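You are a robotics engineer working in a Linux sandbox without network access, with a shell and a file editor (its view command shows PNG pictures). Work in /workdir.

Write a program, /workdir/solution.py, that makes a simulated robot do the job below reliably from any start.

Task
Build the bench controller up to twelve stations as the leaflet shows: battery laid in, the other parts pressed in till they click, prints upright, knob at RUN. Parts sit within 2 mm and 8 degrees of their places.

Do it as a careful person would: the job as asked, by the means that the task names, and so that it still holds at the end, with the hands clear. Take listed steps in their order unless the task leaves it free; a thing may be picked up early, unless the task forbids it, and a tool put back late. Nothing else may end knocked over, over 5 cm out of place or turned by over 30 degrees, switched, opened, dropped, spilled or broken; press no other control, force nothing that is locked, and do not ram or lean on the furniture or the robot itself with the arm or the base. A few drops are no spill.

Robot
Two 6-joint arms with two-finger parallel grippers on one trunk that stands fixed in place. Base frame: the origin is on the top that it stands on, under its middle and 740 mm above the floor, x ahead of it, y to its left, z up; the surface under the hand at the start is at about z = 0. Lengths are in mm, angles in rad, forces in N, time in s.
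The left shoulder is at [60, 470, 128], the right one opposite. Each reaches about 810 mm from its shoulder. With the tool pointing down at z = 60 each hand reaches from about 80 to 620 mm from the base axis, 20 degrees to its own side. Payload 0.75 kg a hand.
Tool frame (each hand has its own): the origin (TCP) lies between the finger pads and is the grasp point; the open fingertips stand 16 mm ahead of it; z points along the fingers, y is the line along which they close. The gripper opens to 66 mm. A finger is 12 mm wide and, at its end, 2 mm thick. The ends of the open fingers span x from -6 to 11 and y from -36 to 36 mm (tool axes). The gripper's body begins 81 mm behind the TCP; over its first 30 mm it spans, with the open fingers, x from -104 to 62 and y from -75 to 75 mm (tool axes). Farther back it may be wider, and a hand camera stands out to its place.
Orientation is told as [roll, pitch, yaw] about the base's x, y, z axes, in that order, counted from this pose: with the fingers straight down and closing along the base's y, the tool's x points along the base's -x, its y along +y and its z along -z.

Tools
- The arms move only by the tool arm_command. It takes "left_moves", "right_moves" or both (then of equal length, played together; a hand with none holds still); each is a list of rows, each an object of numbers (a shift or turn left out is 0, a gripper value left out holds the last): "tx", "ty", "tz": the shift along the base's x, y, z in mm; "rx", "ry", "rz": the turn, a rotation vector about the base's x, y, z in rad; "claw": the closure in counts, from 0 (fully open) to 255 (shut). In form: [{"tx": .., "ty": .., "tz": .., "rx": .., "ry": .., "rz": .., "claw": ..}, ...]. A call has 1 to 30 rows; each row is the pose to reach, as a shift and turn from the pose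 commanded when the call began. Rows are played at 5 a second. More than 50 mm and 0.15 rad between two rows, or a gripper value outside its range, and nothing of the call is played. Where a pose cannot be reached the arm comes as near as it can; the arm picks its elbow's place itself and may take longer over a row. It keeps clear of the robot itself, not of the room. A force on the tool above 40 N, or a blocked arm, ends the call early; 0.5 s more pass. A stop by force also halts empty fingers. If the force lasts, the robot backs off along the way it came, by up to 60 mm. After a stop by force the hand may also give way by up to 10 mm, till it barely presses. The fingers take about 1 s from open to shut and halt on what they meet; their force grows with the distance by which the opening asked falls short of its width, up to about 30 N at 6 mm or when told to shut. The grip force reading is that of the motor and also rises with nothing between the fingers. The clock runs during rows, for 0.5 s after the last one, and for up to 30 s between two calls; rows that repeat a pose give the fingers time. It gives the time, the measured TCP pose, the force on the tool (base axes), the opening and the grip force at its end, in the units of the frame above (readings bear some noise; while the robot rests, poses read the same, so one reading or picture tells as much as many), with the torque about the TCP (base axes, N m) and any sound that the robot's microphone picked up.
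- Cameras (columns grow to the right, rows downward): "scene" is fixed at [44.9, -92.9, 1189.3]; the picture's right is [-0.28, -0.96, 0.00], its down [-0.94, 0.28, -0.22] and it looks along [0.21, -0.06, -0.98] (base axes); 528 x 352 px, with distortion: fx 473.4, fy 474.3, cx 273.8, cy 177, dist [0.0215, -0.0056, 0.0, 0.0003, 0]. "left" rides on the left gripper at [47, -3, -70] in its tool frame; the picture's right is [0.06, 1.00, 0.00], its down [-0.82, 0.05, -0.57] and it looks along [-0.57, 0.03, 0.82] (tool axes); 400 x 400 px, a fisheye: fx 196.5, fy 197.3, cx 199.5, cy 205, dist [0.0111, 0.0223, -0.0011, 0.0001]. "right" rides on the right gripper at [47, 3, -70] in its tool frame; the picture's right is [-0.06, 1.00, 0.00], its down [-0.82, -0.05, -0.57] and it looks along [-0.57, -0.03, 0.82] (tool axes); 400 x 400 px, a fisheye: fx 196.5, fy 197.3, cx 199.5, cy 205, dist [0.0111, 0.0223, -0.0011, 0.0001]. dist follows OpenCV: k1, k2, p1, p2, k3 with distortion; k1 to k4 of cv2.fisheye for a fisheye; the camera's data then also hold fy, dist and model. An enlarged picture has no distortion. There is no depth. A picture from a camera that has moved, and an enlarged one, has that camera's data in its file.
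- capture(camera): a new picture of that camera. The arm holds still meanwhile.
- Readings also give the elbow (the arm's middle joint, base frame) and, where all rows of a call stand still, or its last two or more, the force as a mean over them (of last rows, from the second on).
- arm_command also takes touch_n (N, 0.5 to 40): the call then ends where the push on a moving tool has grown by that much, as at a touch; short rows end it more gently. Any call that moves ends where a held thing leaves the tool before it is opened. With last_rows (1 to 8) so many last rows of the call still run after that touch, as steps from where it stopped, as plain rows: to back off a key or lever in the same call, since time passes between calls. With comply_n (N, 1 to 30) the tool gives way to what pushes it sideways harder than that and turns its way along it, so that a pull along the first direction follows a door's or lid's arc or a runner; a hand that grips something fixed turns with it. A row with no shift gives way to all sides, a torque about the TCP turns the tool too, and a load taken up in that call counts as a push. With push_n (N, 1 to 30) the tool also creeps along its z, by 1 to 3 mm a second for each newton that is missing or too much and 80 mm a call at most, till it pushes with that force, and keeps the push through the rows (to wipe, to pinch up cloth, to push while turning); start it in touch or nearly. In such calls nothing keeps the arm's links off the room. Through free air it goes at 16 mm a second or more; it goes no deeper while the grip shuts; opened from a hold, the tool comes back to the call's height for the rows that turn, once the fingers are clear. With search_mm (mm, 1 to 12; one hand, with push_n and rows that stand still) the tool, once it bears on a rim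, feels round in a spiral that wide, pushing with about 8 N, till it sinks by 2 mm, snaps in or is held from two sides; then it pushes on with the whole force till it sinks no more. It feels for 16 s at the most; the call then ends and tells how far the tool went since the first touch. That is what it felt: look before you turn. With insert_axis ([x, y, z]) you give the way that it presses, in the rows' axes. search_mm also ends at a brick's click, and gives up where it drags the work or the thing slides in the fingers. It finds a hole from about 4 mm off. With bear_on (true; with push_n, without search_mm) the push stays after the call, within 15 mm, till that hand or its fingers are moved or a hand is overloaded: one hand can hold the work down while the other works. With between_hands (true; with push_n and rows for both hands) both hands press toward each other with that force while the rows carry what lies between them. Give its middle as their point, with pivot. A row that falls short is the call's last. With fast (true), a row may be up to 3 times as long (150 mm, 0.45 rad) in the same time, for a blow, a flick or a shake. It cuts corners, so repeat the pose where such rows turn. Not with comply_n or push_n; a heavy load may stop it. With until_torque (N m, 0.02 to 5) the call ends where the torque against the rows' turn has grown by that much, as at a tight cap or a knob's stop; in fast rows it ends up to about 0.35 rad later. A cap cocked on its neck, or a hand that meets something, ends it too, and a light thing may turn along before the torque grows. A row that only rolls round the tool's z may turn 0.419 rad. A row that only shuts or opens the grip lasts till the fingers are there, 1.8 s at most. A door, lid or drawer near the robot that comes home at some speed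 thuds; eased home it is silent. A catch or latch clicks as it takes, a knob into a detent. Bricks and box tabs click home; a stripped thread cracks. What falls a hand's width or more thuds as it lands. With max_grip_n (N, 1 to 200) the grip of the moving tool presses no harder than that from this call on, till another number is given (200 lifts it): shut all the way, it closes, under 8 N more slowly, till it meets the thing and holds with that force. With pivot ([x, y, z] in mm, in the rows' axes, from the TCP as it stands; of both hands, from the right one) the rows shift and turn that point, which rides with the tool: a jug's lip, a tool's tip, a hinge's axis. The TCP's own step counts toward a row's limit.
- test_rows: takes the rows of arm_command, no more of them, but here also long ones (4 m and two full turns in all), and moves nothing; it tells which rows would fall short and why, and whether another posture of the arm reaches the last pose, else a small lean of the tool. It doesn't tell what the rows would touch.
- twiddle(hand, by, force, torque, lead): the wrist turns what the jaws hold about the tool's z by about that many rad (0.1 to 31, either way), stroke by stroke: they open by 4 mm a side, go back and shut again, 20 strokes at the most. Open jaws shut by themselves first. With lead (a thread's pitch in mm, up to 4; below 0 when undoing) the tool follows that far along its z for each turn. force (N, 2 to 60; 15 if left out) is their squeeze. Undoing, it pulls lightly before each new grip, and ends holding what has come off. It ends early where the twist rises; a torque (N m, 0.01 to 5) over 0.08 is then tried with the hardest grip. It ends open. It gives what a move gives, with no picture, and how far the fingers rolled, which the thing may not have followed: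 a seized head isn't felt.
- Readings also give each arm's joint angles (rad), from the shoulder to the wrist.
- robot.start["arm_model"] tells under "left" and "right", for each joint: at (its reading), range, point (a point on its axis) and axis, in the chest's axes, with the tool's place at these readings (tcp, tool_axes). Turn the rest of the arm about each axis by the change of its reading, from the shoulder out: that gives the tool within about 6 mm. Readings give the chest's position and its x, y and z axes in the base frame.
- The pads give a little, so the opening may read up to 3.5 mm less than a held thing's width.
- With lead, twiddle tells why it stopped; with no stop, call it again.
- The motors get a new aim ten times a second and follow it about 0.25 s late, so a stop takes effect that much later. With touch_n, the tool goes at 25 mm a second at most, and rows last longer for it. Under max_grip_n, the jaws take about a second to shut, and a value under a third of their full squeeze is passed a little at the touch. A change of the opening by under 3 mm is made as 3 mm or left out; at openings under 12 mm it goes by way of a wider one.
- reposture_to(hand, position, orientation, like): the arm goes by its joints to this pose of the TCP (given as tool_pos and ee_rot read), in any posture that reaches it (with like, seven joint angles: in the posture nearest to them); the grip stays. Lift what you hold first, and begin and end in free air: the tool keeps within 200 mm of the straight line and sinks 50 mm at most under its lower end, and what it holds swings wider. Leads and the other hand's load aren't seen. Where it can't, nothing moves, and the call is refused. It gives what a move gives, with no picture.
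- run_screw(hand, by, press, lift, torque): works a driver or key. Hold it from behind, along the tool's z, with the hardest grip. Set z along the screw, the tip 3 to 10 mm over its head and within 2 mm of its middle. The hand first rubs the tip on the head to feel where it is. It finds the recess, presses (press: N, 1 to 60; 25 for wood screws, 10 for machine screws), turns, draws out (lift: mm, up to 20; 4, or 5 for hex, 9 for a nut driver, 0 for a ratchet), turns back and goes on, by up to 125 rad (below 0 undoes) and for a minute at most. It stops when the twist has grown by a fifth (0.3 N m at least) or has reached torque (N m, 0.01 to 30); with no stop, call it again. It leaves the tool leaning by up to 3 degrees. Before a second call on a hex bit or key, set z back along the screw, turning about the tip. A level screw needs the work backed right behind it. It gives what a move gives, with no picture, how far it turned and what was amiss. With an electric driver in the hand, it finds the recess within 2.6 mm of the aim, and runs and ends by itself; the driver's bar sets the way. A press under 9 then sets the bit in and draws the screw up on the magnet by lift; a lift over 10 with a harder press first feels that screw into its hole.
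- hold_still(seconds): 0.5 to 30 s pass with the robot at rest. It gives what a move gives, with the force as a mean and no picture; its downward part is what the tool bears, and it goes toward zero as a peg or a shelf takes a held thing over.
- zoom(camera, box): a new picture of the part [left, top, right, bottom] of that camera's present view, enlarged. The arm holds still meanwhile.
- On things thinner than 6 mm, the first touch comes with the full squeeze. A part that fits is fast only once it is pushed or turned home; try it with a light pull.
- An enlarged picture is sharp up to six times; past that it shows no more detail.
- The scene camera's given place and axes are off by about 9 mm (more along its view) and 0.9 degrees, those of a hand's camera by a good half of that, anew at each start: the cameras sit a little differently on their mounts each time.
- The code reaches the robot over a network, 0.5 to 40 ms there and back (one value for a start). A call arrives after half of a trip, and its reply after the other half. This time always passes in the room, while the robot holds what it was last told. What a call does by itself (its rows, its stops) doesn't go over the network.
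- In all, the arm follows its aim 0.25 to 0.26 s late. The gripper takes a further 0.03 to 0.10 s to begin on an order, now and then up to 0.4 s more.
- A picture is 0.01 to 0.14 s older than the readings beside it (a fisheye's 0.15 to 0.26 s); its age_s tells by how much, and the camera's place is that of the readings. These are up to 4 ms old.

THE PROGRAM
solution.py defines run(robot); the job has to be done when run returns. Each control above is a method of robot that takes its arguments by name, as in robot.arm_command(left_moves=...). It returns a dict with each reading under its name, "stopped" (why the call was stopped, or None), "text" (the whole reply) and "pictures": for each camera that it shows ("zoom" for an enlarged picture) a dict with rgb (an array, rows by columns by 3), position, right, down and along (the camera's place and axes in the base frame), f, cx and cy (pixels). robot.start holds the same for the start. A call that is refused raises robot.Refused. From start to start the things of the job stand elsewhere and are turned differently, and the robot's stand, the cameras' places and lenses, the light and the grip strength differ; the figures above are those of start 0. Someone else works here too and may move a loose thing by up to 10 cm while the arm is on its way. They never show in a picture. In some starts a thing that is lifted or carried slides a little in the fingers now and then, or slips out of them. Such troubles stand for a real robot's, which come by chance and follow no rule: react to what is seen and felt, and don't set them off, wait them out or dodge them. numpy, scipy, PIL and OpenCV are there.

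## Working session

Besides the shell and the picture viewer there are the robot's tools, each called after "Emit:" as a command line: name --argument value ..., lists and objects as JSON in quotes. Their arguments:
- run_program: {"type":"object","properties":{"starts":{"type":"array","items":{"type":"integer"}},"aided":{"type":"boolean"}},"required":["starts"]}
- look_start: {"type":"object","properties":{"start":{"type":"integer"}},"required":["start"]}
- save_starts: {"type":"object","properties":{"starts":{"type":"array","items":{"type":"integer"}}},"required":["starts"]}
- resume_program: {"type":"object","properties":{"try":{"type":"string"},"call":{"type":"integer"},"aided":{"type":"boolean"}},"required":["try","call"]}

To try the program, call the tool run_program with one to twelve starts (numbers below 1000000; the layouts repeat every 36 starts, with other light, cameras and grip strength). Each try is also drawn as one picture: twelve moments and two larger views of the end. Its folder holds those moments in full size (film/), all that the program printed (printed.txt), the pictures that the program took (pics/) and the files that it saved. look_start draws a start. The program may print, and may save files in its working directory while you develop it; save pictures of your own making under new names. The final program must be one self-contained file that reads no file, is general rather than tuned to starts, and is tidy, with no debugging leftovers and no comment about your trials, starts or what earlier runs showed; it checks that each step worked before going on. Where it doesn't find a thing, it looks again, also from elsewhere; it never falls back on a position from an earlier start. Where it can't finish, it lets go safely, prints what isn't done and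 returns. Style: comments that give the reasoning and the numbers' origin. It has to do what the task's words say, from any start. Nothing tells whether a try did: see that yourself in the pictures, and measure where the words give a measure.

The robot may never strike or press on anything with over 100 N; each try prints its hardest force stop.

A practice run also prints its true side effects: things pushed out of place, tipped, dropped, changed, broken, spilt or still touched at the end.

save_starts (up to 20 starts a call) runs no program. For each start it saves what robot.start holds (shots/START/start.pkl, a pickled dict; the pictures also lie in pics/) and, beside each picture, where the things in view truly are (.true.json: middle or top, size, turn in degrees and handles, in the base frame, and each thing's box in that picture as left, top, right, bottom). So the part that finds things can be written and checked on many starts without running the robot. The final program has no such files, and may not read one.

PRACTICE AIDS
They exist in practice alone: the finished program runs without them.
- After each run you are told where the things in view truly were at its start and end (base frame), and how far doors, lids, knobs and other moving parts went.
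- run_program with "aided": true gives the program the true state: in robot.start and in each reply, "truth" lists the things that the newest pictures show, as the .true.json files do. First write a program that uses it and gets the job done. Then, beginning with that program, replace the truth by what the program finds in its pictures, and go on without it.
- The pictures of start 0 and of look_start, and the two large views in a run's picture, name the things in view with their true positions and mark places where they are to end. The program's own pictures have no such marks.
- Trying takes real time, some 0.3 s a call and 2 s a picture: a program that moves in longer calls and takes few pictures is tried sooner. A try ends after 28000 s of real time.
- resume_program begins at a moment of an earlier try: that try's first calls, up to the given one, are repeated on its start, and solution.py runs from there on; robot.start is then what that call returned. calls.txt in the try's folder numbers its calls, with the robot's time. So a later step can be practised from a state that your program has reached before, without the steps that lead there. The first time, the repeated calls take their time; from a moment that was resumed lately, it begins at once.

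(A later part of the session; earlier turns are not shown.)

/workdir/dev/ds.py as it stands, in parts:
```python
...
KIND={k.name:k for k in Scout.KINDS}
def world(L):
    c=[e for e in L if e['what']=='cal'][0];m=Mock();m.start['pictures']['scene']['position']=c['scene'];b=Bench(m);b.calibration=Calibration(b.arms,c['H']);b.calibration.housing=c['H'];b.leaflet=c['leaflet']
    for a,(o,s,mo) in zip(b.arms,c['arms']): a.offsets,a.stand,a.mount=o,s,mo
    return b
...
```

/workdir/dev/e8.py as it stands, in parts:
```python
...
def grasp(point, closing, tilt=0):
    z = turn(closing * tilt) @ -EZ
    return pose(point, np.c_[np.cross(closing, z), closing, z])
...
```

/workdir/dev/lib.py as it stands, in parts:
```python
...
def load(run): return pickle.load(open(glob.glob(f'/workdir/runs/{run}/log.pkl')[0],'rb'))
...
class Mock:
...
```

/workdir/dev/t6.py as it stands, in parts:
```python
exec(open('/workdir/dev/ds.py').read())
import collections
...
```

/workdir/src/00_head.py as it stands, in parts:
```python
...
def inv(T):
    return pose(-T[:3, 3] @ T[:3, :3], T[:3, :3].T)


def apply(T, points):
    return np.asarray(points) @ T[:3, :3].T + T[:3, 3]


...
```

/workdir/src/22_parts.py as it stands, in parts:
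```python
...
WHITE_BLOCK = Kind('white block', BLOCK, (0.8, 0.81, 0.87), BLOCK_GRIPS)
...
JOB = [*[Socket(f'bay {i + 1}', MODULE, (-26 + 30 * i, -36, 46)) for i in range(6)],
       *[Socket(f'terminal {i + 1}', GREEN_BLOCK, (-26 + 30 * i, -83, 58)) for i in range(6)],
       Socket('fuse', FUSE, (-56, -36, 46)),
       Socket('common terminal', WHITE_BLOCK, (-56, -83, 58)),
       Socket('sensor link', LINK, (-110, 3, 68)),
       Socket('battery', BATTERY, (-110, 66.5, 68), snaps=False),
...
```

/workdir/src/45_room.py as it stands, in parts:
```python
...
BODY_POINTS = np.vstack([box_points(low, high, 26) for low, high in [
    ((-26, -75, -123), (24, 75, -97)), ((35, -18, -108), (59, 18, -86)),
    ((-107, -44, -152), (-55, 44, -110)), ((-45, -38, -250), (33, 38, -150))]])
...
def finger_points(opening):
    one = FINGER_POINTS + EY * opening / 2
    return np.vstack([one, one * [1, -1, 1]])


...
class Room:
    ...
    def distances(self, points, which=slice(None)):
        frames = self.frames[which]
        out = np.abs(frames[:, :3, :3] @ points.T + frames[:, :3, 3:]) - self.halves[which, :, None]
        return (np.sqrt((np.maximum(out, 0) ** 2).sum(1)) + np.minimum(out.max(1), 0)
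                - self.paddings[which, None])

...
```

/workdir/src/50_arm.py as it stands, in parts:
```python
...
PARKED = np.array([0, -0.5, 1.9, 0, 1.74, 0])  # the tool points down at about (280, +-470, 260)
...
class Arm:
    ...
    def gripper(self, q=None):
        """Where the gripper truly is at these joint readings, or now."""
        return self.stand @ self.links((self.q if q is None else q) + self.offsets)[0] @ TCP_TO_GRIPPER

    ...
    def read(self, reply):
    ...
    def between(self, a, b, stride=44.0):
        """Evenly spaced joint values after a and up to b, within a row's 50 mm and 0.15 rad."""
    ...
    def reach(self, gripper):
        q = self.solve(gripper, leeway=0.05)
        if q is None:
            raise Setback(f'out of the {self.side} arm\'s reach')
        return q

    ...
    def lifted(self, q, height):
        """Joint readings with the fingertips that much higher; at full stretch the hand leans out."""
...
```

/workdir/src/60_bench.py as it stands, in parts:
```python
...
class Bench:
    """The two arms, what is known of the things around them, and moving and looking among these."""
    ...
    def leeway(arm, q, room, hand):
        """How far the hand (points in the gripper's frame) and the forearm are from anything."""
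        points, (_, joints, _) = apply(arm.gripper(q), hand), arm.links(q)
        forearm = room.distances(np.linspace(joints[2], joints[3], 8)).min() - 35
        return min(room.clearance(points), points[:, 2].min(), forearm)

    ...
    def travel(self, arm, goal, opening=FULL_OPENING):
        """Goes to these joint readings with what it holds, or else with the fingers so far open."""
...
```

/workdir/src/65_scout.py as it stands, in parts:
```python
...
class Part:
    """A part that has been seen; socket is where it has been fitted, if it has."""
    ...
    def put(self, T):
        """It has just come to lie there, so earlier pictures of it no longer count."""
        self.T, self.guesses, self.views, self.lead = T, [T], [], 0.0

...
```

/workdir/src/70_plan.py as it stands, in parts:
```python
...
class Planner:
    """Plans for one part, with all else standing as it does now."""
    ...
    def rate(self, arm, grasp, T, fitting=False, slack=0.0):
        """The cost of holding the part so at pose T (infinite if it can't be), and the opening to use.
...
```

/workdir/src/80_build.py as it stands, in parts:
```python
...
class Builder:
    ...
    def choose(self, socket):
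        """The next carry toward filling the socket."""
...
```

View /workdir/tmp/m.png

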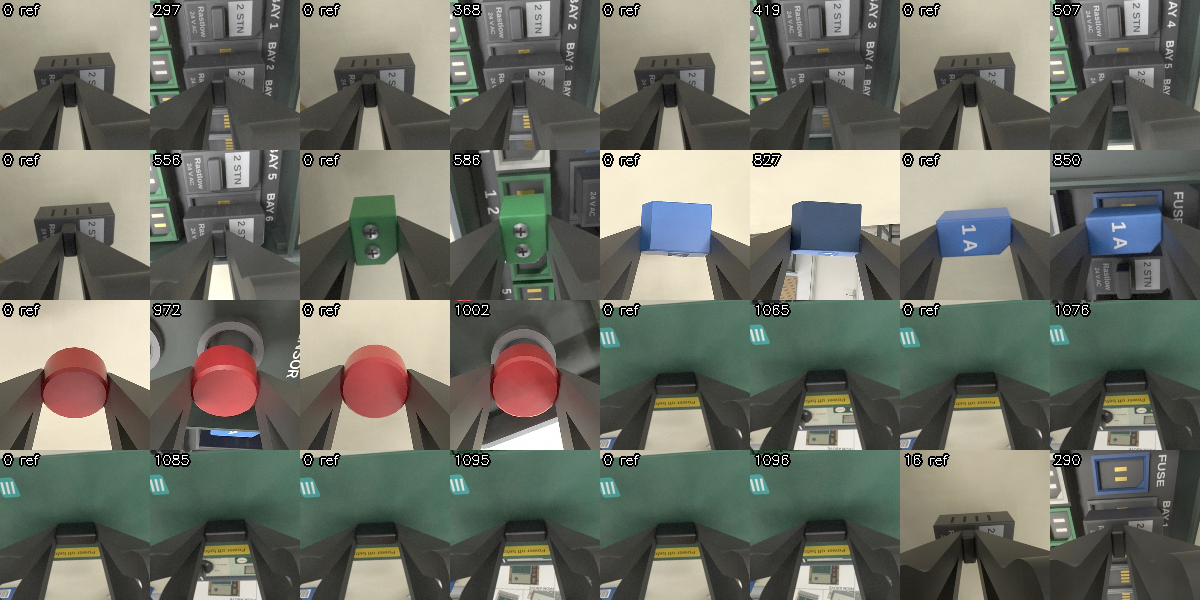

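```bash
cd /workdir && cat > dev/t7.py <<'EOF'
exec(open('/workdir/dev/ds.py').read())
def mv(s,path,**k):
    s.q=path[-1]
    if k.get('opening'): s.opening=k['opening']
Arm.move=mv
def why(b,arm,goal,op):
    room=b.room(arm.part);hand=np.vstack([BODY_POINTS,finger_points(op)]+([apply(inv(arm.grasp.T),arm.part.hull)] if arm.part else []))
    s=arm.q;ends=[(arm.gripper(q)[:3,3],b.leeway(arm,q,room,hand)) for q in (s,goal)]
    print('   ',arm.side,'load' if arm.part else '',s,goal,[(e.round(),round(f)) for e,f in ends])
    st=[s,arm.lifted(s,120),arm.lifted(goal,120),goal]
    for i,(a,c) in enumerate(zip(st,st[1:])):
        for q in arm.between(a,c,25):
            m=min(22,*[f-2+.12*np.linalg.norm(arm.gripper(q)[:3,3]-e) for e,f in ends])
            if b.leeway(arm,q,room,hand)<=m:
                d=room.distances(apply(arm.gripper(q),hand));bi,j=np.unravel_index(d.argmin(),d.shape)
                print('      leg',i,arm.gripper(q)[:3,3].round(),'lee %.0f margin %.0f box %d d %.0f'%(b.leeway(arm,q,room,hand),m,bi,d.min()),hand[j].round());return
for r in sys.argv[1:]:
    L=load(r);b=world(L)
    for a in b.arms: a.q=PARKED.copy()
    for n,T,lead in [e for e in L if e['what']=='parts'][0]['parts']:
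        p=Part(KIND[n],T)
        if not any(np.linalg.norm(p.middle-o.middle)<max(25,o.kind.shape.radius*(p.kind is WHITE_BLOCK)) for o in b.parts): b.parts.append(p)
    B=Builder(b);B.scout.examine=B.scout.survey=lambda *a:None;t=time.time();n=bad=0
    for s in JOB:
        for k in range(5):
            try: m=B.choose(s)
            except Setback as e: print('  ',e);break
            a,p,g=m.arm,m.part,m.grasp;n+=1
            for T,op in ((p.T,Planner(b,p).rate(a,g,p.T)[1]),(m.target,g.width)):
                goal=a.lifted(a.reach(T@g.T),50)
                try: b.travel(a,goal,op)
                except Setback: a.awkward=[];bad+=1;why(b,a,goal,op);a.q=goal
                a.part,a.grasp,a.opening=p,g,g.width
            a.part=None;p.put(m.target)
            if m.fits: p.socket=s;break
    print(r,'carries',n,'no way',bad,'%.0fs'%(time.time()-t))
EOF
export OMP_NUM_THREADS=1; (python dev/t7.py 015_start0 015_start10 > tmp/o0 2>&1 &  python dev/t7.py 015_start15 015_start16 > tmp/o1 2>&1; wait); cat tmp/o0 tmp/o1 | sed 's/array//g' | cut -c1-200
cat > dev/t.py <<'EOF'
exec(open('/workdir/dev/ds.py').read())
import re
b=Bench(Mock())
for f in sorted(glob.glob('runs/01[45]*/log.pkl')):
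    last=None
    for e in pickle.load(open(f,'rb')):
        if e['what']=='call' and 'out of reach' in e['r']['text']:
            a=b.arms['right_moves' in e['kw']];a.read(e['r']);G=a.gripper()
            if last is not None and np.abs(last-a.q).max()<.05: continue
            last=a.q;P=apply(G,np.vstack([BODY_POINTS,finger_points(a.opening)]))-a.shoulder*[1,1,0];r=np.hypot(*P.T[:2]);i=r.argmin()
            print(f[5:16],e['n'],a.q,'tip',(G[:3,3]-a.shoulder*[1,1,0]).round(),'min r %.0f z %.0f'%(r[i],P[i,2]),re.search(r'\(rows? [^:]*: (.*?)\)',e['r']['text'])[1][:62])
EOF
python dev/t.py
```

```text
    right load [ 1.46  1.    0.6  -0.43  2.09 -0.79] [ 1.65 -0.1   2.55 -1.74  0.52  2.25] [(([184.,  -1.,  61.]), 30), (([ 115., -105.,   63.]), 30)]
      leg 1 [187.   0. 189.] lee 19 margin 22 box 2 d 29 [  -1.   75. -123.]
    right load [ 1.39  0.12  1.88  0.04  1.18 -2.76] [0.89 0.27 1.5  0.04 1.4  2.5 ] [(([ 113., -104.,   75.]), 30), (([ 317., -124.,  121.]), 21)]
      leg 0 [ 113. -104.  195.] lee 22 margin 22 box 2 d 22 [  24.  -75. -123.]
015_start0 carries 31 no way 2 85s
    right load [ 1.52  0.97  0.54 -0.02  1.47  0.  ] [-0.46  0.07  2.03  0.21  0.99 -1.06] [(([ 85., 153.,  61.]), -5), (([ 402., -599.,   61.]), 30)]
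      leg 0 [ 85. 155.  85.] lee -7 margin -4 box 2 d -7 [  24.   75. -123.]
015_start10 carries 30 no way 1 86s
    left load [-0.44  0.65  1.26 -0.56  1.65 -0.81] [-1.75 -0.2   2.58  1.53  0.5  -2.08] [(([396., 189.,  61.]), 30), (([102., 121.,  77.]), 25)]
      leg 1 [197. 124. 183.] lee 12 margin 22 box 2 d 12 [  33.  -38. -250.]
    left  [-1.75 -0.2   2.58  1.53  0.5  -2.08] [-1.38  0.21  1.77 -0.14  1.33 -0.32] [(([102., 121.,  77.]), 25), (([102., 121.,  76.]), 11)]
      leg 0 [110. 114. 120.] lee 14 margin 14 box 2 d 14 [-107.  -44. -152.]
    left load [-1.38  0.21  1.77 -0.14  1.33 -0.32] [-1.06  0.66  0.88 -0.17  1.36 -2.64] [(([102., 121.,  76.]), 11), (([312., -52., 122.]), 21)]
      leg 0 [103. 118.  99.] lee 9 margin 11 box 2 d 9 [ 24. -75. -97.]
    left  [-1.43  0.09  1.96 -0.06  1.04 -0.91] [-1.97  0.07  2.32  1.09  0.98 -2.25] [(([102., 119.,  61.]), 13), (([ 90., 123.,  61.]), -1)]
      leg 1 [103. 127. 172.] lee 10 margin 11 box 2 d 10 [  59.  -18. -108.]
    left load [-1.97  0.07  2.32  1.09  0.98 -2.25] [-1.41  0.87  0.79 -0.55  0.94 -2.3 ] [(([ 90., 123.,  61.]), -1), (([  72., -211.,   77.]), 30)]
      leg 0 [ 89. 119.  85.] lee -10 margin 0 box 2 d -10 [ -81.  -44. -152.]
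    left load [-0.38  0.35  1.8   0.78  0.82  1.49] [-1.6   0.01  2.4   1.72  0.41 -2.17] [(([541., 402.,  58.]), 30), (([130.,  60.,  63.]), 19)]
      leg 1 [201.  67. 185.] lee 19 margin 22 box 2 d 19 [ -19.  -38. -250.]
    right load [ 1.49  0.89  0.68 -0.13  1.73  2.52] [ 1.04  0.53  1.16  0.12  1.23 -0.57] [(([130.,  60.,  62.]), 10), (([314.,   8., 108.]), 16)]
      leg 0 [130.  64.  86.] lee 8 margin 11 box 2 d 8 [  24.  -75. -123.]
   no white block was found
    left  [-1.31  0.37  1.63 -0.29  1.45  0.05] [-1.43  0.01  2.1  -0.1   0.77  0.16] [(([100., 105.,  61.]), 28), (([100., 105.,  61.]), 18)]
      leg 1 [ 99. 104. 177.] lee 11 margin 22 box 2 d 11 [ 24. -75. -97.]
    left load [-1.43  0.01  2.1  -0.1   0.77  0.16] [-0.9   0.56  1.03  0.12  1.37 -0.94] [(([100., 105.,  61.]), 18), (([415.,  62., 129.]), 30)]
      leg 0 [100. 102.  80.] lee 9 margin 19 box 2 d 9 [ -26.  -75. -123.]
    right load [-0.01  0.43  1.49  0.    1.2  -1.28] [ 1.02  0.34  1.37  0.    1.42 -2.12] [(([ 523., -473.,   57.]), 10), (([298., -82., 137.]), 30)]
      leg 0 [ 526. -473.   80.] lee 7 margin 11 box 31 d 7 [ -55. -108.    6.]
015_start15 carries 32 no way 10 169s
015_start16 carries 29 no way 0 52s
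014_start10 547 [-0.33 -0.18  2.51  0.26  1.42 -0.61] tip [112.  18.  57.] min r 97 z 156 the arm would meet the robot's body; short by 5.0 mm and 0.157
014_start15 485 [-1.3   0.96  0.22 -0.08  1.9   1.8 ] tip [ 137. -554.  152.] min r 484 z 270 the arm is stretched; short by 9.0 mm and 0.0 rad
014_start15 509 [ 1.3  -0.25  2.52 -0.35  1.35  1.36] tip [99. 97. 58.] min r 97 z 174 the arm would meet the robot's body; short by 3.0 mm and 0.14 
014_start16 156 [-1.77  0.4   1.25  0.24  2.01 -1.78] tip [ -32. -366.  176.] min r 337 z 192 the arm would meet the robot's body; short by 29.0 mm and 0.08
014_start16 285 [-1.99  0.21  1.49  0.56  1.76 -1.38] tip [ -41. -368.  197.] min r 310 z 292 the arm would meet the robot's body; short by 10.0 mm and 0.07
014_start16 286 [-1.97  0.21  1.41  0.57  1.83 -1.28] tip [ -39. -371.  220.] min r 313 z 317 the arm would meet the robot's body; short by 6.0 mm and 0.07 
014_start16 287 [-1.96  0.22  1.34  0.57  1.86 -1.18] tip [ -36. -375.  236.] min r 317 z 337 the arm would meet the robot's body; short by 24.0 mm and 0.0 
014_start16 288 [-1.95  0.24  1.28  0.58  1.92 -1.08] tip [ -33. -377.  248.] min r 322 z 352 the arm would meet the robot's body; short by 28.0 mm and 0.01
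015_start10 611 [-0.69  1.02  0.27 -0.28  1.6   0.58] tip [ 446. -441.  113.] min r 517 z 338 the arm is stretched; short by 2.0 mm and 0.07 rad
015_start15 494 [-1.36  0.99  0.23 -0.39  1.39 -2.18] tip [  57. -673.  176.] min r 503 z 342 the arm is stretched; short by 26.0 mm and 0.122 rad
015_start16 651 [ 1.35 -0.35  2.64 -0.29  1.03 -0.69] tip [ 85. 125.  26.] min r 84 z 123 the arm would meet the robot's body; short by 6.0 mm and 0.0 r
015_start16 657 [ 1.32 -0.41  2.63 -0.29  1.11  2.41] tip [ 85. 124.  40.] min r 83 z 138 the arm would meet the robot's body; short by 4.0 mm and 0.0 r
015_start16 1034 [ 1.04  1.01  0.26 -0.04  1.73  0.84] tip [310. 516. 111.] min r 514 z 224 the arm is stretched; short by 6.0 mm and 0.14 rad
015_start16 1056 [ 0.95  0.93  0.28 -0.08  1.93 -2.09] tip [343. 443. 148.] min r 474 z 252 the arm is stretched; short by 26.0 mm and 0.14 rad
```

```bash
cd /workdir && ls && wc -l src/*.py dev/*.py && cat src/00_head.py src/10_shapes.py src/20_housing.py src/22_parts.py
```

```text
dev
pics
runs
shots
solution.py
src
start0
tmp
tools
    82 src/00_head.py
   117 src/10_shapes.py
    50 src/20_housing.py
   114 src/22_parts.py
   148 src/30_vision.py
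    59 src/32_findhousing.py
   111 src/34_findpart.py
    31 src/40_gripper.py
    86 src/45_room.py
   240 src/50_arm.py
    58 src/55_calibration.py
   190 src/60_bench.py
   183 src/65_scout.py
   146 src/70_plan.py
   223 src/80_build.py
    52 dev/base.py
    25 dev/cal1.py
    25 dev/cal2.py
    30 dev/cal3.py
    38 dev/dims.py
    36 dev/dims2.py
     5 dev/dimshow.py
    30 dev/ds.py
    24 dev/e1.py
    14 dev/e10.py
    19 dev/e2.py
    34 dev/e3.py
    43 dev/e4.py
    27 dev/e5.py
    34 dev/e6.py
    65 dev/e7.py
    91 dev/e8.py
    12 dev/e9.py
    11 dev/ed.py
    34 dev/fingfit.py
    41 dev/fitrect.py
    37 dev/harness.py
    20 dev/hf.py
    24 dev/kin.py
    49 dev/lib.py
    25 dev/mos.py
    85 dev/parts_param.py
    48 dev/sfm.py
    17 dev/st.py
    11 dev/t.py
    12 dev/t2.py
    23 dev/t3.py
    14 dev/t4.py
     9 dev/t5.py
    29 dev/t6.py
    36 dev/t7.py
     8 dev/v.py
     9 dev/w.py
  2984 total
"""Builds the twelve-station bench controller with two soft arms and their hand cameras."""
import copy
import itertools
import math

import cv2
import numpy as np
from scipy import ndimage
from scipy.optimize import least_squares

# ---------------------------------------------------------------------------------------------
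# Geometry. Poses are 4 x 4 matrices; lengths are in mm and angles in rad.
# ---------------------------------------------------------------------------------------------

DEG = math.pi / 180
EX, EY, EZ = np.eye(3)


def turn(vector):
    """The rotation matrix of a rotation vector."""
    return cv2.Rodrigues(np.asarray(vector, float))[0]


def rotvec(R):
    """The rotation vector of a rotation matrix."""
    v = np.array([R[2, 1] - R[1, 2], R[0, 2] - R[2, 0], R[1, 0] - R[0, 1]]) / 2
    sine, cosine = np.linalg.norm(v), (R[0, 0] + R[1, 1] + R[2, 2] - 1) / 2
    if sine < 1e-4:
        return v if cosine > 0 else cv2.Rodrigues(np.array(R[:3, :3]))[0].ravel()
    return v * math.atan2(sine, cosine) / sine


def pose(p=(0, 0, 0), R=None):
    T = np.eye(4)
    T[:3, 3] = p
    if R is not None:
        T[:3, :3] = R
    return T


def inv(T):
    return pose(-T[:3, 3] @ T[:3, :3], T[:3, :3].T)


def apply(T, points):
    return np.asarray(points) @ T[:3, :3].T + T[:3, 3]


def step(x):
    """The pose of six numbers: a shift and a rotation vector."""
    return pose(x[:3], turn(x[3:]))


def unstep(T):
    return np.concatenate([T[:3, 3], rotvec(T)])


def gap(A, B):
    """The shift and the rotation vector, in base axes, that take pose A to pose B."""
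    return np.concatenate([B[:3, 3] - A[:3, 3], rotvec(B[:3, :3] @ A[:3, :3].T)])


def raised(T, height):
    return pose(EZ * height) @ T


def unit(v):
    v = np.asarray(v, float)
    return v / np.maximum(np.linalg.norm(v, axis=-1, keepdims=True), 1e-12)


def stiffness(sigmas, frame=np.eye(4)):
    """Weights (6 x 6) that hold a body to a pose with these spreads, given in another frame.

    frame is the body's pose in that other frame; the spreads are three shifts and three turns
    about its origin.
    """
    R, p = frame[:3, :3], frame[:3, 3]
    carry = np.block([[R, np.cross(p, R.T).T], [np.zeros((3, 3)), R]])
    return carry / np.asarray(sigmas, float)[:, None]


# ---------------------------------------------------------------------------------------------
# Shapes: convex solids with flat prints on them, and the edges that a camera sees of them.
# ---------------------------------------------------------------------------------------------

def rect(x, y, width, depth):
    return np.array([[-1, -1], [1, -1], [1, 1], [-1, 1]]) * [width / 2, depth / 2] + [x, y]


def circle(x, y, diameter, sides=24):
    a = np.arange(sides) * 2 * math.pi / sides
    return np.c_[np.cos(a), np.sin(a)] * diameter / 2 + [x, y]


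def keyed(width, depth, cut):
    """A rectangle with its back right corner cut off, as the plug-in parts are keyed."""
    x, y = width / 2, depth / 2
    return np.array([[-x, -y], [x, -y], [x, y - cut], [x - cut, y], [-x, y]])


def level(outline, z):
    return np.c_[outline, np.full(len(outline), float(z))]


def face_normal(corners):
    return unit(np.cross(corners, np.roll(corners, -1, 0)).sum(0))


class Solid:
    """A convex body between two anticlockwise rings of corners; rounding is its edges' radius."""

    def __init__(self, low, high, rounding=0.0):
        n = len(low)
        self.rounding = rounding
        self.corners = np.vstack([low, high])
        self.faces = [np.array([low[i], low[(i + 1) % n], high[(i + 1) % n], high[i]])
                      for i in range(n)] + [low[::-1], high]
        self.normals = np.array([face_normal(f) for f in self.faces])
        self.offsets = (self.corners @ self.normals.T).max(0)
        self.edges = []
        for i in range(n):
            j, side = (i + 1) % n, self.normals[i]
            self.edges += [(low[i], low[j], side, self.normals[n]),
                           (high[i], high[j], side, self.normals[n + 1]),
                           (low[i], high[i], side, self.normals[(i - 1) % n])]

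    def contains(self, points):
        return (points @ self.normals.T < self.offsets).all(1)

    def hides(self, points, eye, grow=-0.15):
        """Which points it hides from the eye, when grown by that much on all sides."""
        outside = points @ self.normals.T - (self.offsets + grow)
        rate = (eye - points) @ self.normals.T
        cross = -outside / np.where(np.abs(rate) < 1e-9, 1e-9, rate)
        enter = np.where(rate < 0, cross, 0).max(1, initial=0)
        leave = np.where(rate >= 0, cross, 1).min(1, initial=1)
        return enter < leave


def prism(outline, z0, z1, rounding=0.0):
    return Solid(level(outline, z0), level(outline, z1), rounding)


class Print:
    """A flat patch, anticlockwise from outside.

    contrast is its colour less that around it (zero if that varies); a faint one may not show.
    """

    def __init__(self, corners, contrast, tag='', faint=False):
        self.corners, self.contrast, self.tag, self.faint = corners, unit(contrast), tag, faint
        self.normal = face_normal(corners)


class Shape:
    """Solids and prints, with their edges cut into pieces about `spacing` long."""

    def __init__(self, solids, prints=(), spacing=2.5, screens=()):
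        self.solids, self.prints, self.screens = list(solids), list(prints), list(screens)
        self.corners = np.vstack([s.corners for s in self.solids])
        self.middle = (self.corners.min(0) + self.corners.max(0)) / 2
        self.radius = np.linalg.norm(self.corners - self.middle, axis=1).max()
        lines = [(a, b, n1, n2, s.rounding, np.zeros(3), '', False, i)
                 for i, s in enumerate(self.solids) for a, b, n1, n2 in s.edges]
        lines += [(a, b, p.normal, p.normal, 0.0, p.contrast, p.tag, not p.faint, -1)
                  for p in self.prints for a, b in zip(p.corners, np.roll(p.corners, -1, 0))]
        pieces = []
        for a, b, n1, n2, rounding, *looks in lines:
            along, length = unit(b - a), np.linalg.norm(b - a)
            straight = max(0.85 * length - 2 * rounding, 0.5 * length)  # corners blur
            count = max(1, round(straight / spacing))
            axis = (a + b) / 2 - rounding * (n1 + n2) / (1 + n1 @ n2)
            pieces += [(axis + along * straight * ((k + 0.5) / count - 0.5), along,
                        straight / count, n1, n2, rounding, *looks) for k in range(count)]
        (self.axis, self.along, self.length, self.n1, self.n2, self.rounding, self.contrast,
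         self.tag, self.bold, self.owner) = map(np.array, zip(*pieces))
        # The facets of a round side meet at under 25 degrees and show only as its outline.
        self.sharp = (self.n1 == self.n2).all(1) | ((self.n1 * self.n2).sum(1) < math.cos(25 * DEG))

    def edges_from(self, eye):
        """The edge pieces that show: their numbers, middles, outward normals, and if outline."""
        ray = unit(eye - self.axis)
        f1, f2 = (ray * self.n1).sum(1), (ray * self.n2).sum(1)
        outline = (f1 > 0) != (f2 > 0)
        # A crease of a face seen nearly edge-on would be mixed up with the outline beside it.
        k = np.flatnonzero(outline | (self.sharp & (np.minimum(f1, f2) > 0.12)))
        outline, mean = outline[k], unit(self.n1[k] + self.n2[k])
        out = unit(np.cross(self.along[k], ray[k]))
        out[outline & ((out * mean).sum(1) < 0)] *= -1
        points = self.axis[k] + self.rounding[k, None] * np.where(outline[:, None], out, mean)
        shown = np.ones(len(k), bool)
        for solid in self.screens:
            shown &= ~solid.hides(points, eye)
        for i, solid in enumerate(self.solids if len(self.solids) > 1 else []):
            shown &= ~solid.hides(points, eye) | (self.owner[k] == i)
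        return k[shown], points[shown], out[shown], outline[shown]


# ---------------------------------------------------------------------------------------------
# The housing, measured by triangulation with the hand cameras. Its frame: the origin on the
# bench under its middle, x to the right as its prints read, y to the back, z up.
# ---------------------------------------------------------------------------------------------

LIGHTER, DARKER = np.ones(3), -np.ones(3)
HOUSING_SIZE = (294, 226)
RIM_Z, PANEL_Z = 85.0, 78.2
LEAFLET_SLOPE = 60 * DEG
SOCKET_DEPTH, SOCKET_MARGIN = 6.0, 7.2  # a socket is 3 mm of wall and 0.6 mm of play wider a side


def socket_prints(name, x, y, floor, size, contrast, pins):
    """A socket's rim, and its gold contacts, which show only while it is empty."""
    rim = rect(x, y, size[0] + SOCKET_MARGIN, size[1] + SOCKET_MARGIN)
    return [Print(level(rim, floor + SOCKET_DEPTH), contrast)] + [
        Print(level(rect(x + side * pin, y, 2.4, 8.2), floor + 0.2), (1, 0.8, 0.1), tag=name)
        for pin in pins for side in (-1, 1)]


def housing_shape():
    prints = [Print(level(outline, PANEL_Z), contrast) for outline, contrast in
              [(rect(34, 57.5, 208, 93), LIGHTER), (rect(-18, 80.9, 64, 34), DARKER),
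               (rect(-18, 80.9, 57, 28.2), LIGHTER), (rect(-18, 45.9, 96, 22.1), DARKER)]
              + [(circle(-54.5 + 24.3 * i, 46, 16.1, 16), LIGHTER) for i in range(4)]
              + [(circle(x, y, 2.6, 4), DARKER) for x, y in circle(88, 58, 46.3, 8)]]
    prints.append(Print(level(rect(49, -36, 179.2, 51.2), 52), LIGHTER))  # the six bays as one
    for i in range(6):
        x = -26 + 30 * i
        prints += socket_prints(f'bay {i + 1}', x, -36, 46, (22, 44), LIGHTER, (2.06, 6.17))[1:]
        prints += socket_prints(f'terminal {i + 1}', x, -83, 58, (20, 16), (-0.5, 1, 0), (3.68,))
    prints += socket_prints('fuse', -56, -36, 46, (16, 30), (-0.5, 0, 1), (3,))
    prints += socket_prints('common terminal', -56, -83, 58, (20, 16), LIGHTER, (3.68,))
    prints += socket_prints('sensor link', -110, 3, 68, (22, 16), (1, 0.3, 0), (4,))
    prints += socket_prints('battery', -110, 66.5, 68, (26, 48), LIGHTER, ())
    for i, y in enumerate((-44, -86)):
        prints += [Print(level(circle(-110, y, 27.2), 73), LIGHTER),
                   Print(level(circle(-110, y, 19.3), 71.8), DARKER, tag=f'cap {i + 1}')]
    walls = [rect(0, -110.5, 294, 5), rect(0, 111.5, 294, 3), rect(-145.5, 0, 3, 226),
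             rect(145, 0, 4, 226), rect(34, 5, 224, 3), rect(-76.2, -52, 3, 116)]
    screens = [prism(w, 0, RIM_Z - 0.5) for w in walls] + [
        prism(rect(34, 58, 216, 100), 0, 78), prism(rect(-110, 0, 68, 220), 0, 68),
        prism(rect(34, -83, 210, 23), 0, 58)]
    return Shape([prism(rect(0, 0, *HOUSING_SIZE), 12, RIM_Z + 0.4, rounding=1.2)], prints, 6, screens)


HOUSING = housing_shape()
HOUSING_OUTLINE = Shape(HOUSING.solids, HOUSING.prints[:4], 6)  # nothing that repeats


# ---------------------------------------------------------------------------------------------
# The parts, as fitted to close pictures. A part's frame has the origin in the middle of its foot
# and, once it is fitted, the housing's axes.
# ---------------------------------------------------------------------------------------------

def on_side(outline, normal, distance):
    """An outline (to the right, up) on the upright face with this outward normal."""
    return outline @ np.array([np.cross(EZ, normal), EZ]) + normal * distance


def lathe(*rings):
    """A round body from its diameters at rising heights."""
    return [Solid(level(circle(0, 0, d0), z0), level(circle(0, 0, d1), z1))
            for (d0, z0), (d1, z1) in zip(rings, rings[1:]) if z1 > z0]


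class Kind:
    """A kind of part.

    colour is its RGB as a share of the bench's. Each grip is the point that the fingertips pinch,
    the line that they close along, the width there, and a cost for the less handy ones. rests
    are the ways up that it can lie, and a round part may be fitted at any turn.
    """

    def __init__(self, name, shape, colour, grips, rests=(EZ, EX, -EX, EY, -EY, -EZ), is_round=False):
        self.name, self.shape, self.colour = name, shape, np.array(colour)
        self.grips, self.is_round = grips, is_round
        self.rests = [self.lying(up) for up in rests]

    def lying(self, up):
        """Its pose with that side up and its middle over the origin."""
        axis = np.cross(up, EZ) if abs(up[2]) < 1 else EX
        T = pose(R=turn(axis * math.acos(up[2]))) @ pose(-self.shape.middle)
        return raised(T, -apply(T, self.shape.corners)[:, 2].min())


# Fingertips stay 10 mm above a part's foot, which leaves 4 mm over its socket's rim.
MODULE = Kind(
    'module',
    Shape([prism(keyed(22, 44, 5), 0, 22, 0.4), prism(rect(0, -2.7, 15.6, 6), 20, 32, 0.7)],
          [Print(on_side(rect(side[0] * (7.05 * i - 12.1), 13.3, 1.7, 11.4), side, 11), DARKER, faint=True)
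           for i in range(4) for side in (EX, -EX)]  # vents
          + [Print(level(rect(0, 9.4, 19, 13), 22), LIGHTER)]),  # label
    (0.28, 0.29, 0.33),
    [((0, -2.7, 25), EY, 6, 0), ((0, 0, 11), EY, 44, 0.1), ((0, -2.7, 16), EZ, 32, 1.2),
     ((0, -14.5, 11), EZ, 22, 1), ((0, 10, 11), EZ, 22, 0.8)])
BLOCK = Shape(
    [prism(keyed(20, 16, 5), 0, 19, 0.3)],
    [Print(level(circle(x, -1.2, 5.8, 10), 19.5), np.zeros(3)) for x in (-4.1, 4.1)]  # screws
    + [Print(on_side(rect(x, 10.5, 4.4, 5.2), -EY, 8), DARKER) for x in (-4.1, 4.1)],  # wire holes
    spacing=1.8)
BLOCK_GRIPS = [((0, 0, 10), EY, 16, 0), ((0, -1, 10), EX, 20, 0.3)]
GREEN_BLOCK = Kind('green block', BLOCK, (0.32, 0.64, 0.44), BLOCK_GRIPS)
WHITE_BLOCK = Kind('white block', BLOCK, (0.8, 0.81, 0.87), BLOCK_GRIPS)
FUSE = Kind(
    'fuse carrier',
    Shape([prism(keyed(16, 30, 5), 0, 21, 0.4)],
          [Print(level(rect(-4.3, -1.6, 1.2, 5.7), 21), LIGHTER)], spacing=1.8),  # a letter's stem
    (0.33, 0.5, 0.96),
    [((0, 0, 11), EY, 30, 0), ((0, 0, 11), EX, 16, 0), ((0, 0, 10.5), EZ, 21, 0.3)])
LINK = Kind(
    'sensor link',
    Shape([prism(keyed(22, 16, 5), 0, 18.2, 0.4)],
          [Print(level(rect(x, -1.9, 1.1, 5.1), 18.2), DARKER) for x in (-7.6, -3.2, 4)],  # letters' stems
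          spacing=1.8),
    (0.93, 0.55, 0.32),
    [((0, 0, 10), EY, 16, 0), ((0, -1, 10), EX, 22, 0.3)])
BATTERY = Kind(
    'battery',
    Shape([prism(rect(0, -2, 26, 44), 0, 17, 1.5)],
          [Print(level(rect(0, 13.6, 23.8, 10.3), 17), (-1, -1, 0))]),  # the black band by the terminals
    (0.85, 0.7, 0.28),
    [((0, -2, 10), EX, 26, 0), ((0, -13, 10), EX, 26, 2), ((0, 9, 10), EX, 26, 2), ((0, 0, 9), EY, 48, 3)])
CAP = Kind(
    'cap', Shape(lathe((17.6, 0), (17.6, 6), (24, 5), (24, 16), (22, 17))),
    (0.88, 0.31, 0.36),
    [((0, 0, 9), turn(EZ * k * 30 * DEG) @ EY, 24, 0) for k in range(6)],
    rests=(EZ, EX, -EZ), is_round=True)
KNOB = Kind(
    'knob',
    Shape([*lathe((41, 0), (41, 5), (36, 8)), prism(rect(0, 0, 10.4, 37.5), 5, 20, 2.2)],
          [Print(level(rect(0, 10.5, 2.5, 13.3), 20), LIGHTER)]),  # the pointer; RUN lies to the back
    (0.25, 0.26, 0.3),
    [((0, 0, 11.5), EX, 10.4, 0), ((0, 0, 12), EY, 37.5, 1.5)],
    rests=(EZ, -EZ))
COVER = Kind(
    'cover',
    Shape([prism(rect(0, 0, 215.4, 109.4), 0, 2, 0.3), prism(rect(0, 0, 33.5, 12), 1, 17.5, 1.0)],
          [Print(level(rect(35.4, 37.9, 121.5, 17.2), 2), (1, 0.5, -0.3))], spacing=4),  # yellow label
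    (0.31, 0.47, 0.44),
    [((0, 0, 6.5), EY, 12, 0), ((0, 0, 6.5), EX, 33.5, 0.8)],
    rests=(EZ,))


class Socket:
    """A part's place in the housing; it first meets the socket `depth` above that."""

    def __init__(self, name, kind, place, depth=SOCKET_DEPTH, snaps=True):
        self.name, self.kind, self.place, self.depth, self.snaps = name, kind, pose(place), depth, snaps


# The leaflet's steps 2 to 8, in order.
JOB = [*[Socket(f'bay {i + 1}', MODULE, (-26 + 30 * i, -36, 46)) for i in range(6)],
       *[Socket(f'terminal {i + 1}', GREEN_BLOCK, (-26 + 30 * i, -83, 58)) for i in range(6)],
       Socket('fuse', FUSE, (-56, -36, 46)),
       Socket('common terminal', WHITE_BLOCK, (-56, -83, 58)),
       Socket('sensor link', LINK, (-110, 3, 68)),
       Socket('battery', BATTERY, (-110, 66.5, 68), snaps=False),
       Socket('cap 1', CAP, (-110, -44, 68), depth=5),
       Socket('cap 2', CAP, (-110, -86, 68), depth=5),
       Socket('knob', KNOB, (88, 58, 79), depth=9),
       Socket('cover', COVER, (34.3, -52.3, 80), depth=5)]
```

```bash
cd /workdir && cat src/30_vision.py src/32_findhousing.py
```

```text
# ---------------------------------------------------------------------------------------------
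# Measuring a shape's pose in a picture by its edges.
# ---------------------------------------------------------------------------------------------

class Picture:
    """An enlarged picture, which is free of distortion.

    camera is its pose in the base frame, and bench the colour that the bench has in it.
    """

    def __init__(self, data, camera, bench=None):
        self.rgb = data['rgb'].astype(np.float32)
        self.f, self.centre = data['f'], np.array([data['cx'], data['cy']])
        self.size = np.array(self.rgb.shape[1::-1])
        self.camera, self.bench = camera, bench

    def project(self, points):
        """Pixels of points that are given in the camera's frame."""
        return points[..., :2] / np.maximum(points[..., 2:], 1e-3) * self.f + self.centre

    def pixels(self, points):
        """Pixels of points that are given in the base frame."""
        return self.project(apply(inv(self.camera), points))

    def scale_at(self, point):
        """Pixels per mm at a point of the base frame."""
        return self.f / max((point - self.camera[:3, 3]) @ self.camera[:3, 2], 20)

    def holds(self, pixels, margin=2):
        return ((pixels >= margin) & (pixels <= self.size - 1 - margin)).all(-1)

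    def on_level(self, pixels, z):
        """Where the rays through these pixels meet the height z."""
        flat = (np.asarray(pixels) - self.centre) / self.f
        rays = np.concatenate([flat, np.ones_like(flat[..., :1])], -1) @ self.camera[:3, :3].T
        eye = self.camera[:3, 3]
        return eye + rays * (z - eye[2]) / np.minimum(rays[..., 2:], -1e-3)


def stated_camera(data):
    """A camera's pose as a picture's data state it; their rounded axes are squared up."""
    U, _, V = np.linalg.svd(np.array([data['right'], data['down'], data['along']]).T)
    return pose(data['position'], U @ V)


def sample(image, pixels):
    pixels = pixels.astype(np.float32)
    return cv2.remap(image, pixels[..., 0], pixels[..., 1], cv2.INTER_LINEAR,
                     borderMode=cv2.BORDER_REPLICATE)


class Edges:
    """The edge pieces of a shape at pose T that lie in a picture.

    blockers are (solid, pose) pairs that may stand in the way; prints whose tag is in `covered`
    are left out.
    """

    def __init__(self, picture, shape, T, blockers=(), covered=()):
        seen = inv(picture.camera) @ T
        k, points, out, outline = shape.edges_from(inv(seen)[:3, 3])
        in_camera = apply(seen, points)
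        keep = picture.holds(picture.project(in_camera)) & (in_camera[:, 2] > 20)
        if covered:
            keep &= ~np.isin(shape.tag[k], list(covered))
        for solid, place in blockers:
            back = inv(place)
            keep &= ~solid.hides(apply(back @ T, points), apply(back, picture.camera[:3, 3]), 0.5)
        self.picture, self.shape = picture, shape
        self.index, self.points, self.outline = k[keep], points[keep], outline[keep]
        self.pixels = picture.project(in_camera[keep])
        half = shape.along[self.index] * shape.length[self.index, None] / 2
        self.half = picture.project(apply(seen, self.points + half)) - self.pixels
        self.normal = unit(self.half[:, ::-1] * [1, -1])
        outward = picture.project(apply(seen, self.points + 0.1 * out[keep])) - self.pixels
        self.normal[(self.normal * outward).sum(1) < 0] *= -1

    def candidates(self, reach, most=4):
        """Offsets (px) and strengths (0 to 1) of the clearest steps across each piece."""
        across = np.arange(-math.ceil(reach) - 8, math.ceil(reach) + 9)
        line = self.pixels[:, None] + across[:, None] * self.normal[:, None]
        profile = np.mean([sample(self.picture.rgb, line + t * self.half[:, None])
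                           for t in np.linspace(-0.86, 0.86, 7)], 0)
        # Taking off the broad slope leaves sharp steps and drops soft shadows.
        broad, narrow = (ndimage.gaussian_filter1d(profile, width, axis=1, order=1, mode='nearest')
                         for width in (4.0, 1.0))
        fall, contrast = -narrow, self.shape.contrast[self.index]
        slope = np.where(contrast.any(1)[:, None], (fall * contrast[:, None]).sum(2),
                         np.linalg.norm(fall, axis=2))
        a, b, c = slope[:, 6:-8], slope[:, 7:-7], slope[:, 8:-6]
        floor = 0.8 + 0.006 * profile[:, 7:-7].mean(2)  # what grain gives, in grey levels a pixel
        sharp = b - np.maximum((broad * unit(narrow)).sum(2), 0)[:, 7:-7]
        clear = np.where((b > a) & (b >= c) & (sharp > 0), sharp / floor, 0)
        offset = across[7:-7] + 0.5 * (a - c) / np.minimum(a - 2 * b + c, -1e-6)
        best = np.argsort(-clear, 1)[:, :most]
        clear, offset = np.take_along_axis(clear, best, 1), np.take_along_axis(offset, best, 1)
        # Sharpening leaves faint echoes beside a strong step, so each counts against the strongest.
        strength = clear ** 2 / (clear ** 2 + 1 + (0.25 * clear[:, :1]) ** 2)
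        return np.where(clear > 0, offset, 0), strength


class Fit:
    """A shape's pose in the base frame as found in one picture.

    support is the share of its edges that were found, count how many were looked for, and
    information the inverse covariance that they give, for a step in the shape's own frame.
    """

    def __init__(self, T, support=0.0, count=0, information=None, edges=None, found=None):
        self.T, self.support, self.count = T, support, count
        self.information, self.edges, self.found = information, edges, found


def fit_edges(picture, shape, T, hold, reach, blockers=(), covered=(), prior=None):
    """Moves the pose T till the shape's edges lie on the picture's.

    The search begins `reach` pixels to either side and narrows by halves. Each piece is drawn
    to all steps near it by their likelihood, so clutter and missing edges do little harm.
    `hold` (see stiffness) ties the result to `prior`, or to T.
    """
    prior, to_camera = T if prior is None else prior, inv(picture.camera)
    while True:
        edges = Edges(picture, shape, T, blockers, covered)
        if len(edges.index) < 8:
            return Fit(T)
        offset, strength = edges.candidates(reach + 1)
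        for spread in np.maximum(reach * np.array([0.6, 0.5, 0.4, 0.3]), 0.6):
            seen = to_camera @ T
            X = apply(seen, edges.points)
            miss = offset - ((picture.project(X) - edges.pixels) * edges.normal).sum(1)[:, None]
            like = strength * np.exp(-0.5 * (miss / spread) ** 2)
            share = like / (like.sum(1, keepdims=True) + 0.15)
            depth = -(edges.normal * X[:, :2]).sum(1) / X[:, 2]
            push = np.c_[edges.normal, depth] * (picture.f / X[:, 2:]) @ seen[:3, :3]
            # Pieces of one edge err together, so none is trusted to better than a pixel.
            noise = max(spread, 1.0)
            J = np.c_[push, np.cross(edges.points, push)] / noise
            information = (J * share.sum(1)[:, None]).T @ J
            pull = J.T @ (share * miss).sum(1) / noise - hold.T @ hold @ unstep(inv(prior) @ T)
            T = T @ step(np.linalg.solve(information + hold.T @ hold, pull))
        if reach <= 2:
            # The shapes are true to about 0.15 mm.
            slack = np.hypot(0.8, 0.15 * picture.f / X[:, 2:])
            found = (strength * np.exp(-0.5 * (miss / slack) ** 2)).max(1)
            return Fit(T, found.mean(), len(found), information, edges, found)
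        reach = max(reach / 2, 2)


def top_view(picture, T, size, scale):
    """The picture laid on the x-y plane of pose T (size in mm, scale in px/mm), and its mask."""
    u, v = np.meshgrid(*[(np.arange(round(s * scale)) + 0.5) / scale - s / 2 for s in size])
    pixels = picture.pixels(apply(T, np.dstack([u, v, 0 * u])))
    return sample(picture.rgb, np.clip(pixels, -9, 9999)), picture.holds(pixels, 0)


def find_housing(picture, blockers=()):
    """Finds the housing, which faces the robot somewhere in front of it, by its light panel."""
    scale, size, plane = 0.25, np.array([900, 1300]), pose((350, 0, PANEL_Z))
    view, mask = top_view(picture, plane, size, 2 * scale)
    grey = np.where(mask, view.mean(2), picture.rgb.mean()).astype(np.float32)
    grey = cv2.GaussianBlur(cv2.resize(grey, None, fx=0.5, fy=0.5), (0, 0), 1)
    # Greys as against the bench's: the box, the panel, its key bar and its display.
    patches = [(rect(0, 0, 320, 252), 0.8), (rect(0, 0, *HOUSING_SIZE), 0.25),
               (rect(34, 57.5, 208, 93), 0.9), (rect(-18, 46, 96, 22), 0.5), (rect(-18, 81, 64, 34), 0.5)]
    guesses = []
    for yaw in np.arange(-150, -29, 6) * DEG:
        pattern = np.zeros((103, 103), np.float32)
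        for outline, value in patches:
            corners = outline @ turn(EZ * yaw)[:2, :2].T * scale + 51
            cv2.fillConvexPoly(pattern, np.round(corners * 8).astype(np.int32), value, shift=3)
        window = (pattern > 0) / np.count_nonzero(pattern)
        pattern[pattern > 0] -= pattern[pattern > 0].mean()
        variance = cv2.filter2D(grey * grey, -1, window) - cv2.filter2D(grey, -1, window) ** 2
        _, score, _, at = cv2.minMaxLoc(cv2.filter2D(grey, -1, pattern) / np.sqrt(variance + 100))
        shift = (np.array(at) + 0.5) / scale - size / 2
        guesses.append((score, plane @ pose((*shift, -PANEL_Z), turn(EZ * yaw))))
    fits = []
    for _, T in sorted(guesses, key=lambda g: -g[0])[:4]:
        pixel = picture.f / np.linalg.norm(T[:3, 3] - picture.camera[:3, 3])
        hold = stiffness([20, 20, 20, 0.06, 0.06, 0.1])
        rough = fit_edges(picture, HOUSING_OUTLINE, T, hold, max(20 * pixel, 6), blockers)
        fits.append(fit_edges(picture, HOUSING, rough.T, hold, 4, blockers))
    return max(fits, key=lambda fit: fit.support * fit.count)


def find_leaflet(views, housing):
    """The leaflet's pose in the housing's frame: x along its foot, y up its slope.

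    It stands behind the housing, and the two dark figures in its lowest row give it away.
    """
    spots = np.array(list(itertools.product(np.arange(-204, 205, 12), np.arange(12, 97, 12))))
    dark = (np.abs(np.abs(spots) - [101, 53]) < [46, 33]).all(1)
    shifts = level(np.array(list(itertools.product(range(-140, 141, 4), range(160, 341, 3)))), 0)
    turns = [pose(R=turn(EZ * yaw * DEG) @ turn(EX * LEAFLET_SLOPE)) for yaw in range(-16, 17)]
    scores = np.zeros((len(turns), len(shifts)))
    for picture, blockers in views:
        grey = cv2.GaussianBlur(picture.rgb.mean(2), (0, 0), 1)
        for solid, place in blockers:
            outline = cv2.convexHull(picture.pixels(apply(place, solid.corners)).astype(np.int32))
            cv2.fillConvexPoly(grey, outline, float(np.median(picture.rgb)))
        for score, T in zip(scores, turns):
            seen = sample(grey, picture.pixels(apply(housing, apply(T, level(spots, 0)) + shifts[:, None])))
            score += seen[:, ~dark].mean(1) - seen[:, dark].mean(1)
    row, column = np.unravel_index(scores.argmax(), scores.shape)
    return pose(shifts[column]) @ turns[row]
```

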